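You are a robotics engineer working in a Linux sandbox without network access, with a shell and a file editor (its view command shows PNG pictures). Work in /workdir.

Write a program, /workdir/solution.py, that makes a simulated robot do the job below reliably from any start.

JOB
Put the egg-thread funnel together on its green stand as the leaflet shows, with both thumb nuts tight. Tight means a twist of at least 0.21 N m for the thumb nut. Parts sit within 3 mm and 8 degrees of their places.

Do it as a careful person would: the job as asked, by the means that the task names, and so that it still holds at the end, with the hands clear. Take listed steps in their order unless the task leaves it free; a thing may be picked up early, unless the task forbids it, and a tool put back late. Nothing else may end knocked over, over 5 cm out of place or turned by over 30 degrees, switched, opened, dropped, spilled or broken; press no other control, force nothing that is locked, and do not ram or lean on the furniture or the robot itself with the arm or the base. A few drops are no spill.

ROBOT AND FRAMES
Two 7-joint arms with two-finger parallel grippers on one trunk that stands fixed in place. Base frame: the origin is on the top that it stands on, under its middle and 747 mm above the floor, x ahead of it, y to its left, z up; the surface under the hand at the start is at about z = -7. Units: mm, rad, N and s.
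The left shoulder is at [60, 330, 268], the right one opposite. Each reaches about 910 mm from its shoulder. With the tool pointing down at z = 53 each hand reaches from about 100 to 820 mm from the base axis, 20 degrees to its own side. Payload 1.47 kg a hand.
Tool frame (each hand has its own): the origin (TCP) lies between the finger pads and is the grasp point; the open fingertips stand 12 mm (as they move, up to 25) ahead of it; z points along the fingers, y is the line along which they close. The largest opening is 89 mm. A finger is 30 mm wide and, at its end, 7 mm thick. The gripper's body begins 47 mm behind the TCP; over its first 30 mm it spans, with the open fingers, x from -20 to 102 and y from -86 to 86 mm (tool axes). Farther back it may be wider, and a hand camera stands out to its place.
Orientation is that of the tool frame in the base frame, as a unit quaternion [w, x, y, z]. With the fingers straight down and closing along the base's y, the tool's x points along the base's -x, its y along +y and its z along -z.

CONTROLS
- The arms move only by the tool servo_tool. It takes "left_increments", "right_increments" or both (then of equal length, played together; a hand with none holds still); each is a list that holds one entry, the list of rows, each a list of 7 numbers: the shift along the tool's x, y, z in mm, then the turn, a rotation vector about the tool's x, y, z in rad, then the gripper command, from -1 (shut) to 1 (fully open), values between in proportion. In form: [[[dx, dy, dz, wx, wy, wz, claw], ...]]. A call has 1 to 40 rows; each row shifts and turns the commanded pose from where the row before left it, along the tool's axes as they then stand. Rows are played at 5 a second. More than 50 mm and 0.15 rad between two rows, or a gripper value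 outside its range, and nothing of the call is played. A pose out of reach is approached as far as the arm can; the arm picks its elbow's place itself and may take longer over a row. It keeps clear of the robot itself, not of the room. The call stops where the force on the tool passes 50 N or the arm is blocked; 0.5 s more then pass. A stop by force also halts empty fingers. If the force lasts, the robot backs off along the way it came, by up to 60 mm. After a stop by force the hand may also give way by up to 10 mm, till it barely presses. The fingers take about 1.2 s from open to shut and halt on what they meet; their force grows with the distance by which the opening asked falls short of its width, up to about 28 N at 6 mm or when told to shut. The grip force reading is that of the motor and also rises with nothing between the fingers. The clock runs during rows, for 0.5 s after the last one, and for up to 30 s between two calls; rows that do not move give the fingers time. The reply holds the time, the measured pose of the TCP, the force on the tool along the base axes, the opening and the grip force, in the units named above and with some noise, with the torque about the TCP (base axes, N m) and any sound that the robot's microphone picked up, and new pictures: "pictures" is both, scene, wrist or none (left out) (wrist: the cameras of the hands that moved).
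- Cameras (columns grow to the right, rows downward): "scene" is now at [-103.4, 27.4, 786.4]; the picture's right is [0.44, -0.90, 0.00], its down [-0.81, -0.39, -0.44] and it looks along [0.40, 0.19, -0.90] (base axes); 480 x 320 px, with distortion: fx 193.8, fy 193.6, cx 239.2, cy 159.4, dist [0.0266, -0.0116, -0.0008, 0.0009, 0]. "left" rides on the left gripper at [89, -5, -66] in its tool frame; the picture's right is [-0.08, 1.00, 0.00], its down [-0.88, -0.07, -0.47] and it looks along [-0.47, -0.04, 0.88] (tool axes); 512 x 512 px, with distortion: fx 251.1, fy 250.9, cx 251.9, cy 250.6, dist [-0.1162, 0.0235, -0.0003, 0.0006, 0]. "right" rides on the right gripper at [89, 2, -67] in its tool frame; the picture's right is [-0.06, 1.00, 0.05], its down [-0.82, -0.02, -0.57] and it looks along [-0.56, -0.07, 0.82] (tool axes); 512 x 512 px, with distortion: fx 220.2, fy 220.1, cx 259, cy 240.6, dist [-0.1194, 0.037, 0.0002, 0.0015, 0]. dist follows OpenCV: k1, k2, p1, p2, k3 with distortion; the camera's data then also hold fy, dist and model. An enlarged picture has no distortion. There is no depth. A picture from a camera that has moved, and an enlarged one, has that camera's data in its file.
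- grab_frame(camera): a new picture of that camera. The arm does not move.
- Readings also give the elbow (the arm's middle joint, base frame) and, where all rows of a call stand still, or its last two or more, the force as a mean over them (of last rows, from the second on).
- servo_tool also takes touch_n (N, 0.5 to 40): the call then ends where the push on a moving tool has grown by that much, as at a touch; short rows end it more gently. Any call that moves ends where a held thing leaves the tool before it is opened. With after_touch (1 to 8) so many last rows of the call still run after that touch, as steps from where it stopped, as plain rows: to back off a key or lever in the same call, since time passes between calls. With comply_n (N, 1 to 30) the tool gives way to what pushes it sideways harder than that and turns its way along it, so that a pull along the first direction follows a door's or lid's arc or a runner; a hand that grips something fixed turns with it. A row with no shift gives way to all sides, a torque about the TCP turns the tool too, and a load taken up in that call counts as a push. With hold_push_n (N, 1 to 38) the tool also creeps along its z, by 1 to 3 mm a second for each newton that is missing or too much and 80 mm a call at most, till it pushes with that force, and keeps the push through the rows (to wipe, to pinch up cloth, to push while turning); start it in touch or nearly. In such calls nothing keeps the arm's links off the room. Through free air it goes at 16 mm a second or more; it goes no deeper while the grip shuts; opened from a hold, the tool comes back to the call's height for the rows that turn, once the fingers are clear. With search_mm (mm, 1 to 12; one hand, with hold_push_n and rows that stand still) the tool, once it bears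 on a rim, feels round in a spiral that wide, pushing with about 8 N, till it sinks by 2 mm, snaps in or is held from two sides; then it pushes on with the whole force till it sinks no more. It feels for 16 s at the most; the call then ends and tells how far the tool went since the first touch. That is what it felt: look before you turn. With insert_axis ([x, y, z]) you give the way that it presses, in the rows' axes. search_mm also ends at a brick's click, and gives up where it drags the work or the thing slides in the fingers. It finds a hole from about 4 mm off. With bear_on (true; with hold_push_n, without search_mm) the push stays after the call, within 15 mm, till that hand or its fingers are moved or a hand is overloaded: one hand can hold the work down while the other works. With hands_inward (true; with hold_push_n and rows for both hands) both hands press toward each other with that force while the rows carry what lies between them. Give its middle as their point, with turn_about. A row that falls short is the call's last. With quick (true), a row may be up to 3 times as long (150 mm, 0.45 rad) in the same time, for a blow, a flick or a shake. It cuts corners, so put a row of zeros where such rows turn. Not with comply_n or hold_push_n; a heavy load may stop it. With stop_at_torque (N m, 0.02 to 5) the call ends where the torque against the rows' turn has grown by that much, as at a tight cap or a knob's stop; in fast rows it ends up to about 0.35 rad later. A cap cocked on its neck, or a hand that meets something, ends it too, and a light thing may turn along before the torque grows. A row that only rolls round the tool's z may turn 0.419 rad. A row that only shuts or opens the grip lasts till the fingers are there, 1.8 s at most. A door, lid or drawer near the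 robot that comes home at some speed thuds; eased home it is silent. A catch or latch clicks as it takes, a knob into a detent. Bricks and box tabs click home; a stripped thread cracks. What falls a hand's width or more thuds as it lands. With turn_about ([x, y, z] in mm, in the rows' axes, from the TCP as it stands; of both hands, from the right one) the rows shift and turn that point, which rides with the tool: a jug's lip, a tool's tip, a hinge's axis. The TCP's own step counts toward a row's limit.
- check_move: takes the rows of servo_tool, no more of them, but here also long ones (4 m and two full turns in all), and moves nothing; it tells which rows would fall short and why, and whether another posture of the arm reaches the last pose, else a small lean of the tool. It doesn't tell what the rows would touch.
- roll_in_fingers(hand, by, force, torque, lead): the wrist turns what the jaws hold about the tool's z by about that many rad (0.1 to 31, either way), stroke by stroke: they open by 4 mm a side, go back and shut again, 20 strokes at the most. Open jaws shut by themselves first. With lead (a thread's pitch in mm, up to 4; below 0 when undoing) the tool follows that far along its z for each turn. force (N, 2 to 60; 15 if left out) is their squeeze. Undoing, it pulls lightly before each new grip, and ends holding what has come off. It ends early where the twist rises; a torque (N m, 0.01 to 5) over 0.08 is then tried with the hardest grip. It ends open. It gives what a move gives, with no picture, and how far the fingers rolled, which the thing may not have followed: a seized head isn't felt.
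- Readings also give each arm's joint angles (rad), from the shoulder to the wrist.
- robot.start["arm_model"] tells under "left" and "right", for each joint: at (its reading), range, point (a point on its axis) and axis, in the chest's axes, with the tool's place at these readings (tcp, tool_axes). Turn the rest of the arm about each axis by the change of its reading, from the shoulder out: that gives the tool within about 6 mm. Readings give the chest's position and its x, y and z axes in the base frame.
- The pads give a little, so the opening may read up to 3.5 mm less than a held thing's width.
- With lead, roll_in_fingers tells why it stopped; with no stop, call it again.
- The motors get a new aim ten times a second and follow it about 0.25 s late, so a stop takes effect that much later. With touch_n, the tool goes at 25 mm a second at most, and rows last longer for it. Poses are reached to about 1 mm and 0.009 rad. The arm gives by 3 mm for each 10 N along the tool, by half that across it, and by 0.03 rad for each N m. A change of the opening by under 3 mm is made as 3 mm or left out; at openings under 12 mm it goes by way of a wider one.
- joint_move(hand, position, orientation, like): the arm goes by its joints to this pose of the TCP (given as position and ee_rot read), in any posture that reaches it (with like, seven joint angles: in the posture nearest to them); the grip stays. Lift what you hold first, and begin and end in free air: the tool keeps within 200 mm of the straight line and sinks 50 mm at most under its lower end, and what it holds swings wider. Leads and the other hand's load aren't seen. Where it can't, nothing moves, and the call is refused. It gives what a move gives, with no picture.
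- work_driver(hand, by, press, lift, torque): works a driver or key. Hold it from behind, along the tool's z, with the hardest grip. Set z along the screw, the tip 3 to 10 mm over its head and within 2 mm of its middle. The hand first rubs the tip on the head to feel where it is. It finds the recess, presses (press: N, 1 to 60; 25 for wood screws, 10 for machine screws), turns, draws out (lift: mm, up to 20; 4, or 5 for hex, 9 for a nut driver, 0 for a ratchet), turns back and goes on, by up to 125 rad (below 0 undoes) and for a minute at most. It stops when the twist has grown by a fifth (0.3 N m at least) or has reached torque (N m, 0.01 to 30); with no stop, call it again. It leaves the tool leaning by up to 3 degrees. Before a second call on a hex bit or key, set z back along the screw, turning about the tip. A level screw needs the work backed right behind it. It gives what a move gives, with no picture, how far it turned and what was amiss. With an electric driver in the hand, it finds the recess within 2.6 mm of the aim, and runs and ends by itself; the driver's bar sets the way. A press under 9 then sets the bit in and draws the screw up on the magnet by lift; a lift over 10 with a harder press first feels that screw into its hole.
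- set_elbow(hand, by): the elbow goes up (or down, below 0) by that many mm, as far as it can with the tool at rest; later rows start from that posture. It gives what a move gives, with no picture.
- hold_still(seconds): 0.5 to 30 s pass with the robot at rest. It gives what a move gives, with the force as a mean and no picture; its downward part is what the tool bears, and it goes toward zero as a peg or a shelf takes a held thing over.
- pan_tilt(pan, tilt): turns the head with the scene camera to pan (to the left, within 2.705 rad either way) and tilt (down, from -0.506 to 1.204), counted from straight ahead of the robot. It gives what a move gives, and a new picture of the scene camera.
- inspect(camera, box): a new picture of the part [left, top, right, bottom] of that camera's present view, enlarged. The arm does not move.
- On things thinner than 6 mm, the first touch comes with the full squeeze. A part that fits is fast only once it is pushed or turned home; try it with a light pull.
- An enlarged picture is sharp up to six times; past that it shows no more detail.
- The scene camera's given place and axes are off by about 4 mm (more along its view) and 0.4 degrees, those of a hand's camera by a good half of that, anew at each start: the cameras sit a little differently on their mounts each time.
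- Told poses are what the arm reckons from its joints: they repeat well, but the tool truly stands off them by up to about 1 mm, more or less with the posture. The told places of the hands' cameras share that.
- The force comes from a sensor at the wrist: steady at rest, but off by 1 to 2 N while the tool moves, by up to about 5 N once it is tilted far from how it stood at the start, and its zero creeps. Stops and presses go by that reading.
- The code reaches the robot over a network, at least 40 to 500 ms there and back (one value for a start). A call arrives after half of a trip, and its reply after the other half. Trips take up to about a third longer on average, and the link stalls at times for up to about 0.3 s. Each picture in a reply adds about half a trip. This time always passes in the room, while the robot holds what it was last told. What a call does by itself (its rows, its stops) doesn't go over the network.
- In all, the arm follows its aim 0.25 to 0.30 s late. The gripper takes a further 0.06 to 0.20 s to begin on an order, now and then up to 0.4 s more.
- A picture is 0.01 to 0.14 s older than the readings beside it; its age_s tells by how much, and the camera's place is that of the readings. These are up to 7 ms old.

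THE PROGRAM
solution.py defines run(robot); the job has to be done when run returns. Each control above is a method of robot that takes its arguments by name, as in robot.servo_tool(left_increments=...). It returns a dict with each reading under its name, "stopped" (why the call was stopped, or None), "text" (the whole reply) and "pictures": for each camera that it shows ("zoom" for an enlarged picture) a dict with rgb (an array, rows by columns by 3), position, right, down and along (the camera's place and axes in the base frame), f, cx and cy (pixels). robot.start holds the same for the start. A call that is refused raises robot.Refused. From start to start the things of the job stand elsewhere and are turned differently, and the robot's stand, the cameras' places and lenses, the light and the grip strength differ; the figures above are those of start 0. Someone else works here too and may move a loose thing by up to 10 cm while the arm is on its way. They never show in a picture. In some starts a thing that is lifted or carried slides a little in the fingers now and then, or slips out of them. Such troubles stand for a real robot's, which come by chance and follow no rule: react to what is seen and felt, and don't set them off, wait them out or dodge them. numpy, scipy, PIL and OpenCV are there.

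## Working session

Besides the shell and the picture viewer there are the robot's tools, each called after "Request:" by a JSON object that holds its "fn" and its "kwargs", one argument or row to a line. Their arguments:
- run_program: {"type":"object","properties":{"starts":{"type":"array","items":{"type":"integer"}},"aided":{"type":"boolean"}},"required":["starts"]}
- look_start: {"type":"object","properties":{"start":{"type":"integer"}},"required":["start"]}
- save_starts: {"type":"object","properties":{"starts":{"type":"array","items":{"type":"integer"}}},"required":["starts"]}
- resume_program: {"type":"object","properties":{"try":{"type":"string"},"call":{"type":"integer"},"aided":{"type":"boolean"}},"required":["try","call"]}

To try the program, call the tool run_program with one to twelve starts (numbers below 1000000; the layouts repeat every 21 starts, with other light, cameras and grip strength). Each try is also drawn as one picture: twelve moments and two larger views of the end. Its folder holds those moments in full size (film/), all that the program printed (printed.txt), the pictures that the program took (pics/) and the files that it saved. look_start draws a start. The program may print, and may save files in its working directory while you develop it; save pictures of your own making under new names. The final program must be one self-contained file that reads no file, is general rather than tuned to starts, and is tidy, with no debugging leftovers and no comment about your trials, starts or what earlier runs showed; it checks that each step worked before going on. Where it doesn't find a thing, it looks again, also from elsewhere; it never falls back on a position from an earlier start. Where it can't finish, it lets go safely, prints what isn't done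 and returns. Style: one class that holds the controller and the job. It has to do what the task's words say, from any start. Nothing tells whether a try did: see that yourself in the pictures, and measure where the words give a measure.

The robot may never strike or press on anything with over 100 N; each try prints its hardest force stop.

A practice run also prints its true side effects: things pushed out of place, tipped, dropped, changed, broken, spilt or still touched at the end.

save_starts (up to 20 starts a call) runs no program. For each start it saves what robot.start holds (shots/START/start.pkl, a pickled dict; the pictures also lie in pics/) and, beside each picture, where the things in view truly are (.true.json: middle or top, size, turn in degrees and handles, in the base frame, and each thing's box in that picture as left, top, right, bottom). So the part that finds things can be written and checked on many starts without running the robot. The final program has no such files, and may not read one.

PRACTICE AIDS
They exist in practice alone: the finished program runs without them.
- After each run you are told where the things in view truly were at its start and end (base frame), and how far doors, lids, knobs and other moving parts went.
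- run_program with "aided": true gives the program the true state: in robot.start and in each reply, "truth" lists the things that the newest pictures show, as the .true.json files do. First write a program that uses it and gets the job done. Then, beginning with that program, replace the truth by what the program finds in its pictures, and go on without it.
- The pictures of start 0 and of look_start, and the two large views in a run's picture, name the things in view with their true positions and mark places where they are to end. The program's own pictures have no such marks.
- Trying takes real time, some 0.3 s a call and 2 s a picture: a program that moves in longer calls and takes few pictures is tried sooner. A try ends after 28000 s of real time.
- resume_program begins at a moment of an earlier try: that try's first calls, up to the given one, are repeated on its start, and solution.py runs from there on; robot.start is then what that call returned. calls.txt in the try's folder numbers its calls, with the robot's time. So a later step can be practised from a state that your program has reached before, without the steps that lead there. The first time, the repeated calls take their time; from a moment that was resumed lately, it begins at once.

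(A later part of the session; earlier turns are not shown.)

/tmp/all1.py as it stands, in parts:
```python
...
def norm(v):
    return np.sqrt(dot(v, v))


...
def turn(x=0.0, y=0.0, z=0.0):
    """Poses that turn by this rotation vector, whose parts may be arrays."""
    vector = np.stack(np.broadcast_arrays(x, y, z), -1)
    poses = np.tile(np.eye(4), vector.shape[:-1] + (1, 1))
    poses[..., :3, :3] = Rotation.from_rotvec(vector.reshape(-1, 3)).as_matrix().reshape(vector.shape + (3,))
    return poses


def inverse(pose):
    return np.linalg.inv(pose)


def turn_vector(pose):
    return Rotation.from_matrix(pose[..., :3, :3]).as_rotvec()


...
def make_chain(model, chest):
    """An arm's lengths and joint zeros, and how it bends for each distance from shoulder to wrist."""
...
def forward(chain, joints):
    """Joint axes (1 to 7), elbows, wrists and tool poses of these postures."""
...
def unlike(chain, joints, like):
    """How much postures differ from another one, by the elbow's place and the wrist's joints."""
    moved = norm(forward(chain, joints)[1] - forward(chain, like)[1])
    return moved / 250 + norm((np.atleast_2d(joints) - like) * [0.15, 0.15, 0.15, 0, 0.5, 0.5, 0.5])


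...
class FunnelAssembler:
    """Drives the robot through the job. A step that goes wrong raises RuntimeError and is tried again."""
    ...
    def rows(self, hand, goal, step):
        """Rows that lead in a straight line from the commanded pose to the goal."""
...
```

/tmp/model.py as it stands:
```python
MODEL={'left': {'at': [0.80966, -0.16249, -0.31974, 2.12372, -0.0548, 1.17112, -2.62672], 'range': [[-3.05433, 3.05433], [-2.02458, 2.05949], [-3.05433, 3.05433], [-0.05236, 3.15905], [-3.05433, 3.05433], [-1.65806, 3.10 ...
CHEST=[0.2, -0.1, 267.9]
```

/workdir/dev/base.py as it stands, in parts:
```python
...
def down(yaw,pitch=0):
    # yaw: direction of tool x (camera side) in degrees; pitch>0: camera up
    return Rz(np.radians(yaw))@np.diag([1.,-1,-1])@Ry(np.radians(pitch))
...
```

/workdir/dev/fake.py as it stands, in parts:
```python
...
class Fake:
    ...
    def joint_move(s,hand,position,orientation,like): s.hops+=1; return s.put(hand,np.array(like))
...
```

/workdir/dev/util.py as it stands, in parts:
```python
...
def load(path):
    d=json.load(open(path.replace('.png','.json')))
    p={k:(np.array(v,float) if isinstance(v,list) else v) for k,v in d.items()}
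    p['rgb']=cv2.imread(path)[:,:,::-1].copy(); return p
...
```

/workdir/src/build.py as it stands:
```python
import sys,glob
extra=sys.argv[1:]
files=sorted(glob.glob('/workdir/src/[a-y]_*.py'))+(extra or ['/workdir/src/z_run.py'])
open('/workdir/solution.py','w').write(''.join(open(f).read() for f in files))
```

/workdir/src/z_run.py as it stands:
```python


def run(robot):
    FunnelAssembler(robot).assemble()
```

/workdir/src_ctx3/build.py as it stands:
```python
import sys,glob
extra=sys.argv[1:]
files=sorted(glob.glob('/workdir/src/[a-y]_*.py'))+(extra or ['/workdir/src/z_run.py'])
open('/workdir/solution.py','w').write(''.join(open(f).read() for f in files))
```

Request:
{"fn": "resume_program", "kwargs": {
  "try": "019_start9",
  "call": 59
}}

```text
start 9: the program ran to its end; ended at 135 s after 17 calls; force stops 0; side effects: fios pan is still touched; picture: runs/022_start9/film.png
truly, at the start (base frame, mm): drip pan middle [228.0, -340.0, 8.0], turned 100.0 degrees; spout plate middle [207.0, 518.0, 17.0], turned 66.0 degrees; gasket middle [302.0, 498.0, 15.0], turned 81.0 degrees; copper funnel middle [451.0, 388.0, 25.0], turned 71.0 degrees; brass spout middle [163.0, 171.0, 1.0], turned -36.0 degrees; brass spout middle [452.0, -185.0, 1.0], turned -108.0 degrees; brass spout middle [113.0, -92.0, 1.0], turned -27.0 degrees; brass spout middle [418.0, -234.0, 1.0], turned -7.0 degrees; brass spout middle [342.0, -157.0, 1.0], turned -70.0 degrees; yolk sieve middle [400.0, -53.0, 13.0], turned -54.0 degrees; funnel lid middle [444.0, 162.0, 11.0], turned 115.0 degrees; thumb nut middle [95.0, -189.0, 5.0], turned -25.0 degrees; thumb nut middle [508.0, -97.0, 5.0], turned -11.0 degrees; leaflet middle [667.0, 162.0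, 128.0], turned -100.0 degrees; funnel stand middle [298.0, 203.0, 54.0], turned -94.0 degrees; spout rack middle [258.0, -90.0, 13.0], turned -87.0 degrees
truly, at the end (base frame, mm): drip pan middle [574.0, -211.0, 421.0], turned 116.0 degrees; spout plate middle [207.0, 518.0, 17.0], turned 66.0 degrees; gasket middle [302.0, 498.0, 15.0], turned 81.0 degrees; copper funnel middle [451.0, 388.0, 25.0], turned 71.0 degrees; brass spout middle [163.0, 171.0, 1.0], turned -36.0 degrees; brass spout middle [452.0, -185.0, 1.0], turned -108.0 degrees; brass spout middle [113.0, -92.0, 1.0], turned -27.0 degrees; brass spout middle [418.0, -234.0, 1.0], turned -7.0 degrees; brass spout middle [342.0, -157.0, 1.0], turned -70.0 degrees; yolk sieve middle [400.0, -53.0, 13.0], turned -54.0 degrees; funnel lid middle [444.0, 162.0, 11.0], turned 115.0 degrees; thumb nut middle [95.0, -189.0, 5.0], turned -25.0 degrees; thumb nut middle [508.0, -97.0, 5.0], turned -11.0 degrees
[ 0.88 -0.11 -0.16  2.55  1.95 -0.35 -0.75] 0 -> [ 0.73 -0.1  -0.02  2.55  1.97 -0.34 -0.77] None 125.1
0.85 [349.48 182.49 194.8 ] [ 1.17  0.17 -0.14  2.11  0.61  0.43 -0.6 ] 0 refused it found no way there; nothing moved
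0.7 [415.58 127.05 209.19] [ 1.09  0.1  -0.15  2.23  0.97  0.21 -0.64] 0 refused it found no way there; nothing moved
0.55 [467.59  28.14 203.74] [ 1.01  0.02 -0.15  2.35  1.34  0.   -0.68] 0 refused it found no way there; nothing moved
0.45 [479.05 -54.68 188.63] [ 0.96 -0.03 -0.16  2.43  1.58 -0.14 -0.71] 0 -> [ 0.76 -0.02  0.04  2.41  1.65 -0.14 -0.77] None 126.6
[ 0.88 -0.11 -0.16  2.55  1.95 -0.35 -0.75] 0 -> [ 0.75 -0.1  -0.04  2.55  1.97 -0.34 -0.77] None 127.8
0.4 [475.3  -98.12 178.44] [ 0.93 -0.06 -0.16  2.47  1.7  -0.21 -0.72] 0 -> [ 0.76 -0.05  0.    2.44  1.8  -0.21 -0.82] None 128.9
[ 0.88 -0.11 -0.16  2.55  1.95 -0.35 -0.75] 0 -> [ 0.74 -0.1  -0.03  2.54  1.98 -0.34 -0.79] None 129.9
0.36 [ 467.35 -132.73  169.45] [ 0.91 -0.08 -0.16  2.5   1.8  -0.27 -0.73] 0 -> [ 0.73 -0.07  0.01  2.5   1.83 -0.25 -0.76] None 130.9
[ 0.88 -0.11 -0.16  2.55  1.95 -0.35 -0.75] 0 -> [ 0.73 -0.1  -0.02  2.55  1.97 -0.34 -0.76] None 131.9
[ 0.6 -0.3  0.   2.3  3.  -0.5  0. ] 0 refused it found no way there; nothing moved
[ 0.6 -0.3  0.   2.3  3.   0.5  0. ] 0 refused it found no way there; nothing moved
[ 0.6 -0.3  0.   2.3  3.   0.   0. ] 0 refused it found no way there; nothing moved
[ 0.6 -0.3  0.   2.3  1.5 -0.5  0. ] 0 -> [ 0.61 -0.3  -0.01  2.31  1.48 -0.5   0.01] None 134.6
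[ 0.6 -0.3  0.   2.3  0.  -0.5  0. ] 0 refused it found no way there; nothing moved
[ 0.6 -0.3  0.   2.3  0.   0.5  0. ] 0 refused it found no way there; nothing moved
[ 0.6 -0.3  0.   2.3  0.   1.1  0. ] 0 refused it found no way there; nothing moved
```

```bash
cd /workdir; export OMP_NUM_THREADS=1 OPENBLAS_NUM_THREADS=1
cat > /tmp/t.py <<'EOF'
exec(open('/workdir/dev/fake.py').read())
job=FunnelAssembler(Fake(9))
def an(h,p,q,res):
    ch=job.arms[h].chain; t=np.linspace(0,1,21); T=forward(ch,np.linspace(p,q,21))[3]
    P=T[:,:3,3]; d=P[-1]-P[0]; s=np.clip((P-P[0])@d/(d@d),0,1); dev=norm(P-P[0]-s[:,None]*d).max()
    rv=turn_vector(inverse(T[0])@T[-1]); S=T[0]@turn(*np.outer(rv,t)); od=norm(turn_vector(inverse(S)@T)).max()
    up=T[0][2,:3]; tilt=np.arccos(np.clip(T[:,2,:3]@up,-1,1)); down=np.arccos(-T[:,2,2])
    print(res,'dev %.0f sink %.0f rot %.2f slerpdev %.2f tilt end %.2f max %.2f  down %.2f %.2f %.2f maxdq %.2f'%(dev,min(P[0,2],P[-1,2])-P[:,2].min(),norm(rv),od,tilt[-1],tilt.max(),down[0],down.max(),down[-1],np.abs(np.array(p)-q).max()),P[0],P[-1])
a=np.array([0.72,-0.26,-0.17,2.79,2.68,-0.78,-0.83]); b=np.array([1.25,0.25,-0.14,1.99,0.24,0.64,-0.56]); k=lambda x:a+x*(b-a)
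for x,r in ((.15,'ok '),(.3,'ok '),(.45,'ref'),(.5,'ref'),(.7,'ref'),(1,'ref')): an('right',a,k(x),r)
for x,r in ((.4,'ok '),(.45,'ok '),(.55,'ref'),(.7,'ref'),(.85,'ref')): an('right',k(.3),k(x),r)
for q,r in (([0.6,-0.3,0,2.3,3.0,-0.5,0],'ref'),([0.6,-0.3,0,2.3,3.0,0.5,0],'ref'),([0.6,-0.3,0,2.3,1.5,-0.5,0],'ok ')): an('right',k(.3),q,r)
for q in ([0.6,-0.3,0,2.3,0,-0.5,0],[0.6,-0.3,0,2.3,0,0.5,0],[0.6,-0.3,0,2.3,0,1.1,0]): an('right',[0.6,-0.3,0,2.3,1.5,-0.5,0],q,'ref')
a=np.array([0.38,-0.11,0.22,2.06,-0.23,1.46,2.45]); b=np.array([-0.2,0.83,0.21,1.72,0.35,2.3,-2.8])
an('left',a,b,'ref'); an('left',a,k(1/3),'ok ');an('left',k(1/3),k(2/3),'ok ');an('left',k(2/3),b,'ok '); an('left',a,[0.69,1.12,-0.86,1.63,0.46,2.61,2.68],'ok ')
EOF
python /tmp/t.py
```

```text
ok  dev 9 sink 0 rot 0.49 slerpdev 0.01 tilt end 0.27 max 0.27  down 0.30 0.45 0.45 maxdq 0.37 [ 227.41 -337.51  107.06] [ 356.32 -285.92  122.53]
ok  dev 33 sink 0 rot 0.97 slerpdev 0.04 tilt end 0.46 max 0.46  down 0.30 0.63 0.63 maxdq 0.73 [ 227.41 -337.51  107.06] [ 447.07 -182.84  155.23]
ref dev 71 sink 0 rot 1.44 slerpdev 0.10 tilt end 0.56 max 0.56  down 0.30 0.75 0.75 maxdq 1.10 [ 227.41 -337.51  107.06] [479.05 -54.68 188.63]
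ref dev 85 sink 0 rot 1.59 slerpdev 0.12 tilt end 0.57 max 0.57  down 0.30 0.77 0.77 maxdq 1.22 [ 227.41 -337.51  107.06] [476.27 -12.21 197.2 ]
ref dev 147 sink 0 rot 2.17 slerpdev 0.25 tilt end 0.47 max 0.57  down 0.30 0.77 0.71 maxdq 1.71 [ 227.41 -337.51  107.06] [415.58 127.05 209.19]
ref dev 217 sink 0 rot 2.90 slerpdev 0.57 tilt end 0.00 max 0.57  down 0.30 0.77 0.30 maxdq 2.44 [ 227.41 -337.51  107.06] [300.05 197.34 171.1 ]
ok  dev 4 sink 0 rot 0.32 slerpdev 0.00 tilt end 0.09 max 0.09  down 0.63 0.72 0.72 maxdq 0.24 [ 447.07 -182.84  155.23] [475.3  -98.12 178.44]
ok  dev 8 sink 0 rot 0.48 slerpdev 0.01 tilt end 0.12 max 0.12  down 0.63 0.75 0.75 maxdq 0.37 [ 447.07 -182.84  155.23] [479.05 -54.68 188.63]
ref dev 21 sink 0 rot 0.79 slerpdev 0.03 tilt end 0.16 max 0.16  down 0.63 0.77 0.77 maxdq 0.61 [ 447.07 -182.84  155.23] [467.59  28.14 203.74]
ref dev 48 sink 0 rot 1.25 slerpdev 0.08 tilt end 0.18 max 0.18  down 0.63 0.77 0.71 maxdq 0.98 [ 447.07 -182.84  155.23] [415.58 127.05 209.19]
ref dev 79 sink 0 rot 1.68 slerpdev 0.16 tilt end 0.26 max 0.26  down 0.63 0.77 0.54 maxdq 1.34 [ 447.07 -182.84  155.23] [349.48 182.49 194.8 ]
ref dev 15 sink 0 rot 1.91 slerpdev 0.08 tilt end 1.11 max 1.11  down 0.63 0.65 0.65 maxdq 1.05 [ 447.07 -182.84  155.23] [ 400.8  -128.73  249.8 ]
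ref dev 65 sink 0 rot 2.18 slerpdev 0.11 tilt end 2.00 max 2.00  down 0.63 1.64 1.64 maxdq 1.05 [ 447.07 -182.84  155.23] [517.13  -8.66 432.51]
ok  dev 22 sink 0 rot 0.83 slerpdev 0.03 tilt end 0.72 max 0.72  down 0.63 1.23 1.23 maxdq 0.75 [ 447.07 -182.84  155.23] [ 557.71 -213.41  428.32]
ref dev 50 sink 0 rot 1.50 slerpdev 0.00 tilt end 1.34 max 1.34  down 1.23 1.64 1.64 maxdq 1.50 [ 557.71 -213.41  428.32] [512.53 -20.62 584.7 ]
ref dev 87 sink 0 rot 1.75 slerpdev 0.20 tilt end 1.14 max 1.14  down 1.23 1.27 0.64 maxdq 1.50 [ 557.71 -213.41  428.32] [485.98 -38.8  339.15]
ref dev 149 sink 0 rot 2.07 slerpdev 0.33 tilt end 1.22 max 1.22  down 1.23 1.24 0.04 maxdq 1.60 [ 557.71 -213.41  428.32] [ 384.97 -107.91  247.92]
ref dev 17 sink 3 rot 2.04 slerpdev 3.01 tilt end 1.39 max 1.39  down 0.37 1.76 1.76 maxdq 5.25 [402.23 162.22 258.13] [330.48 248.36 168.91]
ok  dev 5 sink 0 rot 1.72 slerpdev 0.15 tilt end 1.05 max 1.05  down 0.37 0.74 0.74 maxdq 1.75 [402.23 162.22 258.13] [364.7  208.07 190.42]
ok  dev 2 sink 0 rot 1.80 slerpdev 0.15 tilt end 1.58 max 1.58  down 0.74 1.24 1.24 maxdq 1.75 [364.7  208.07 190.42] [331.44 229.14 166.45]
ok  dev 5 sink 1 rot 1.91 slerpdev 0.14 tilt end 1.91 max 1.91  down 1.24 1.76 1.76 maxdq 1.75 [331.44 229.14 166.45] [330.48 248.36 168.91]
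ok  dev 16 sink 3 rot 2.05 slerpdev 0.21 tilt end 1.40 max 1.40  down 0.37 1.76 1.76 maxdq 1.23 [402.23 162.22 258.13] [329.27 247.52 166.62]
```

```bash
cd /workdir; export OMP_NUM_THREADS=1 OPENBLAS_NUM_THREADS=1
cat > dev/e8.py <<'EOF'


def run(robot):
    import pickle
    chain=make_chain(MODEL['right'],np.array(CHEST)); rng=np.random.default_rng(0); out=[]
    now=np.array(robot.start['right_joint angles'])
    def jm(q):
        nonlocal now
        pose=forward(chain,q)[3][0]
        try:
            r=robot.joint_move(hand='right',position=pose[:3,3].tolist(),orientation=np.roll(Rotation.from_matrix(pose[:3,:3]).as_quat(),1).tolist(),like=q.tolist())
            got=np.array(r['right_joint angles']); out.append((now,q,got)); now=got
        except robot.Refused as e: out.append((now,q,None))
    jm(now+[0,-0.3,0,-0.4,-0.3,0.1,0]); jm(now+[-0.5,-0.1,0,-0.3,-0.3,0.1,0])
    lo=np.array([-0.8,-0.9,-0.5,1.5,-2.9,-1.2,-2.9]); hi=np.array([0.6,0.1,0.5,2.3,2.9,1.8,2.9])
    while len(out)<110:
        q=np.clip(now+rng.uniform(-1,1,7)*[0.6,0.4,0.3,0.4,1.6,1.3,2.2]*rng.choice([0.5,1]),lo,hi)
        T=forward(chain,np.linspace(now,q,15))[3]
        if T[:,2,3].min()>min(380,T[0,2,3]-1) and T[:,2,3].min()>min(T[0,2,3],T[-1,2,3])-30: jm(q)
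    pickle.dump(out,open('hops.pkl','wb'))
EOF
python src/build.py /tmp/model.py dev/e8.py
```

```text
(no output)
```

Request:
{"fn": "resume_program", "kwargs": {
  "try": "019_start9",
  "call": 59
}}

```text
start 9: the program ran to its end; ended at 315 s after 110 calls; force stops 0; side effects: fios pan is still touched; picture: runs/023_start9/film.png
truly, at the start (base frame, mm): drip pan middle [228.0, -340.0, 8.0], turned 100.0 degrees; spout plate middle [207.0, 518.0, 17.0], turned 66.0 degrees; gasket middle [302.0, 498.0, 15.0], turned 81.0 degrees; copper funnel middle [451.0, 388.0, 25.0], turned 71.0 degrees; brass spout middle [163.0, 171.0, 1.0], turned -36.0 degrees; brass spout middle [452.0, -185.0, 1.0], turned -108.0 degrees; brass spout middle [113.0, -92.0, 1.0], turned -27.0 degrees; brass spout middle [418.0, -234.0, 1.0], turned -7.0 degrees; brass spout middle [342.0, -157.0, 1.0], turned -70.0 degrees; yolk sieve middle [400.0, -53.0, 13.0], turned -54.0 degrees; funnel lid middle [444.0, 162.0, 11.0], turned 115.0 degrees; thumb nut middle [95.0, -189.0, 5.0], turned -25.0 degrees; thumb nut middle [508.0, -97.0, 5.0], turned -11.0 degrees; leaflet middle [667.0, 162.0, 128.0], turned -100.0 degrees; funnel stand middle [298.0, 203.0, 54.0], turned -94.0 degrees; spout rack middle [258.0, -90.0, 13.0], turned -87.0 degrees
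truly, at the end (base frame, mm): drip pan middle [307.0, -914.0, 659.0], turned 6.0 degrees; spout plate middle [207.0, 518.0, 17.0], turned 66.0 degrees; gasket middle [302.0, 498.0, 15.0], turned 81.0 degrees; copper funnel middle [451.0, 388.0, 25.0], turned 71.0 degrees; brass spout middle [163.0, 171.0, 1.0], turned -36.0 degrees; brass spout middle [452.0, -185.0, 1.0], turned -108.0 degrees; brass spout middle [113.0, -92.0, 1.0], turned -27.0 degrees; brass spout middle [418.0, -234.0, 1.0], turned -7.0 degrees; brass spout middle [342.0, -157.0, 1.0], turned -70.0 degrees; yolk sieve middle [400.0, -53.0, 13.0], turned -54.0 degrees; funnel lid middle [444.0, 162.0, 11.0], turned 115.0 degrees; thumb nut middle [95.0, -189.0, 5.0], turned -25.0 degrees; thumb nut middle [508.0, -97.0, 5.0], turned -11.0 degrees
```

```bash
cd /workdir; export OMP_NUM_THREADS=1 OPENBLAS_NUM_THREADS=1
cat > /tmp/t.py <<'EOF'
exec(open('/workdir/dev/fake.py').read())
job=FunnelAssembler(Fake(9)); ch=job.arms['right'].chain
H=pickle.load(open(sorted(glob.glob('/workdir/runs/*/hops.pkl'))[-1],'rb')); rows=[]
for p,q,g in H:
    t=np.linspace(0,1,21); T=forward(ch,np.linspace(p,q,21))[3]
    P=T[:,:3,3]; d=P[-1]-P[0]; s=np.clip((P-P[0])@d/(d@d),0,1); dev=norm(P-P[0]-s[:,None]*d).max()
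    rv=turn_vector(inverse(T[0])@T[-1]); S=T[0]@turn(*np.outer(rv,t)); od=norm(turn_vector(inverse(S)@T)).max()
    rows.append((g is None,np.abs(q-p)[4],'dev %3.0f len %3.0f rot %.2f sd %.2f'%(dev,norm(d),norm(rv),od),q-p,q[4:6],None if g is None else round(float(unlike(ch,g,q)[0]),2)))
print(sum(r[0] for r in rows),len(rows))
for r in sorted(rows,key=lambda r:(r[0],r[1]))[::-1][:50]: print(int(r[0]),*r[2:])
EOF
python /tmp/t.py
```

```text
9 110
1 dev  49 len 271 rot 2.89 sd 3.14 [-0.33 -0.11 -0.05  0.03 -1.24 -0.24 -2.2 ] [-0.06 -0.72] None
1 dev  83 len 437 rot 1.89 sd 0.16 [ 0.   -0.25 -0.12  0.06 -1.14 -1.26 -0.29] [ 1.34 -0.94] None
1 dev  16 len 325 rot 0.62 sd 0.17 [-0.09  0.3  -0.15  0.17  0.93  0.78 -0.78] [2.1 0.3] None
1 dev  43 len 349 rot 0.98 sd 0.14 [-0.15 -0.02 -0.09 -0.12 -0.89 -0.57  0.98] [ 0.98 -0.83] None
1 dev  25 len 278 rot 0.90 sd 0.04 [ 0.15  0.14 -0.11  0.08  0.51  0.63  0.01] [1.69 0.15] None
1 dev  43 len 259 rot 1.08 sd 0.06 [-0.16  0.    0.08  0.34 -0.19  1.18 -0.  ] [1.94 0.43] None
1 dev  38 len 268 rot 0.79 sd 0.13 [-0.4   0.28  0.19 -0.09 -0.11  0.84  0.8 ] [1.5  0.66] None
1 dev  21 len 248 rot 1.54 sd 0.14 [ 0.21  0.02  0.2  -0.01 -0.08 -0.63 -1.51] [2.82 0.24] None
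1 dev  91 len 562 rot 1.83 sd 0.36 [-0.29 -0.31 -0.01 -0.25  0.03  1.03  1.49] [2.9 0.8] None
0 dev  81 len 372 rot 1.73 sd 0.13 [-0.12 -0.    0.23  0.   -1.57 -0.54 -0.44] [-2.46  1.25] 0.02
0 dev  71 len 461 rot 1.36 sd 0.22 [-0.58  0.21  0.01  0.34 -1.39  0.41 -0.01] [1.52 1.8 ] 0.02
0 dev  45 len 295 rot 0.98 sd 0.04 [-0.37  0.06  0.06 -0.   -1.37 -0.    0.7 ] [ 1.51 -0.42] 0.02
0 dev  35 len 387 rot 1.20 sd 0.08 [-0.34 -0.25 -0.05 -0.1  -1.22 -0.19  0.54] [0.15 1.  ] 0.01
0 dev  55 len 327 rot 1.85 sd 0.14 [-0.02 -0.37  0.29  0.25 -1.2   0.59 -1.06] [0.39 1.8 ] 0.0
0 dev  93 len 368 rot 1.73 sd 0.15 [-0.03 -0.28 -0.19  0.19  1.15  1.01  0.04] [-0.57  1.26] 0.01
0 dev  97 len 530 rot 2.03 sd 0.33 [ 0.38  0.21  0.11  0.33  1.03 -0.83  1.09] [ 2.64 -1.01] 0.04
0 dev  44 len 409 rot 1.46 sd 0.26 [-0.43 -0.07  0.25 -0.37  1.03 -0.22  1.45] [2.65 1.3 ] 0.03
0 dev  23 len 117 rot 1.44 sd 0.05 [ 0.35 -0.1   0.05 -0.24  0.99 -0.03  0.3 ] [ 0.67 -0.58] 0.04
0 dev  62 len 393 rot 1.83 sd 0.24 [ 0.34 -0.03  0.14  0.17  0.93 -0.76  1.01] [ 2.9 -1.2] 0.1
0 dev  34 len 194 rot 1.04 sd 0.05 [-0.01  0.04 -0.12  0.   -0.93  0.4   0.  ] [-2.9  1.8] 0.01
0 dev  33 len 280 rot 1.10 sd 0.06 [-0.05  0.26 -0.05 -0.21  0.9  -0.59  0.29] [1.58 1.2 ] 0.01
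0 dev  52 len 479 rot 1.11 sd 0.07 [ 0.01  0.28 -0.3   0.13  0.86 -0.45 -0.  ] [-2.04  1.35] 0.01
0 dev  90 len 395 rot 2.11 sd 0.08 [ 0.16 -0.18 -0.28 -0.39  0.85  1.07  0.47] [2.9  0.46] 0.08
0 dev  27 len 232 rot 1.02 sd 0.01 [-0.08  0.3  -0.01 -0.18 -0.83  0.04  0.12] [-0.49  1.8 ] 0.01
0 dev   7 len  94 rot 1.09 sd 0.04 [-0.03 -0.12 -0.14 -0.09  0.81 -0.16  0.15] [ 2.8  -0.11] 0.01
0 dev  46 len 243 rot 1.17 sd 0.08 [-0.01  0.11 -0.12  0.1  -0.8  -0.75 -0.  ] [-2.84  0.6 ] 0.0
0 dev  24 len  73 rot 0.97 sd 0.13 [-0.06  0.31  0.05 -0.   -0.79  0.59  0.63] [-1.92  1.8 ] 0.0
0 dev  26 len 158 rot 1.03 sd 0.04 [-0.08 -0.12 -0.03  0.    0.79  0.47  0.27] [-0.68  1.37] 0.01
0 dev  18 len 222 rot 1.01 sd 0.04 [ 0.14  0.14 -0.05 -0.14  0.79 -0.   -0.46] [1.17 1.8 ] 0.02
0 dev  21 len 185 rot 1.27 sd 0.09 [ 0.14  0.04 -0.09  0.04 -0.78 -0.5  -0.75] [-0.1   1.03] 0.02
0 dev  49 len 445 rot 1.85 sd 0.26 [-0.18 -0.39  0.26 -0.21 -0.73 -0.32  1.94] [-0.82  0.71] 0.01
0 dev  19 len  94 rot 0.75 sd 0.05 [-0.08  0.15  0.09  0.07  0.73  0.42  0.02] [2.65 1.8 ] 0.11
0 dev  11 len 146 rot 1.71 sd 0.22 [-0.25 -0.11 -0.25  0.12 -0.72  0.5   1.95] [1.91 1.8 ] 0.02
0 dev  30 len 145 rot 0.82 sd 0.13 [-0.12 -0.03  0.14  0.    0.72 -0.61 -0.95] [-2.18  0.46] 0.04
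0 dev  15 len  46 rot 1.42 sd 0.01 [-0.04 -0.03  0.03 -0.15  0.69  0.24  0.71] [ 1.86 -0.38] 0.04
0 dev  22 len 143 rot 0.71 sd 0.07 [ 0.19  0.03  0.   -0.1  -0.68 -0.63  0.18] [2.21 0.08] 0.01
0 dev  28 len 281 rot 0.87 sd 0.08 [ 0.25  0.11  0.12 -0.15 -0.68 -0.56  0.  ] [ 0.18 -1.1 ] 0.04
0 dev   4 len 135 rot 0.53 sd 0.04 [-0.04 -0.08  0.14 -0.04 -0.67  0.21  0.48] [-1.48  0.9 ] 0.01
0 dev   9 len  48 rot 0.20 sd 0.02 [-0.07  0.04  0.05  0.06 -0.66  0.11  0.52] [ 1.2  -0.16] 0.09
0 dev  25 len 312 rot 0.75 sd 0.04 [ 0.29  0.19  0.    0.1   0.66 -0.03  0.01] [ 1.84 -0.51] 0.04
0 dev  14 len 202 rot 0.71 sd 0.01 [-0.19 -0.04 -0.13  0.01 -0.66 -0.14  0.02] [ 0.86 -0.55] 0.01
0 dev   9 len 159 rot 1.54 sd 0.06 [ 0.12 -0.08  0.08  0.03 -0.65 -0.14 -0.94] [ 1.19 -0.63] 0.03
0 dev  14 len 191 rot 0.92 sd 0.03 [-0.04 -0.04 -0.09  0.18 -0.65 -0.19 -0.39] [ 2.02 -1.2 ] 0.07
0 dev  20 len 192 rot 0.86 sd 0.05 [-0.11  0.03 -0.04  0.06 -0.64  0.45 -0.08] [ 2.15 -0.74] 0.02
0 dev  31 len 197 rot 0.89 sd 0.11 [ 0.08  0.32 -0.03 -0.07 -0.62 -0.7   0.52] [ 2.24 -1.  ] 0.04
0 dev  14 len 172 rot 1.09 sd 0.08 [-0.59  0.18  0.11  0.13  0.6   0.22 -1.69] [1.37 1.19] 0.01
0 dev  25 len 352 rot 0.39 sd 0.05 [-0.01  0.39  0.2   0.22  0.59  0.34 -0.63] [2.9  0.35] 0.01
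0 dev  23 len 240 rot 0.92 sd 0.02 [ 0.16 -0.   -0.2   0.14 -0.58  0.55 -0.17] [-0.4  -0.56] 0.11
0 dev   6 len  86 rot 0.59 sd 0.04 [-0.33  0.05  0.01  0.17  0.57  0.38  0.18] [2.9  0.57] 0.04
0 dev  58 len 318 rot 1.38 sd 0.07 [ 0.35  0.07 -0.14 -0.33 -0.57  1.11 -0.12] [0.76 0.95] 0.02
```

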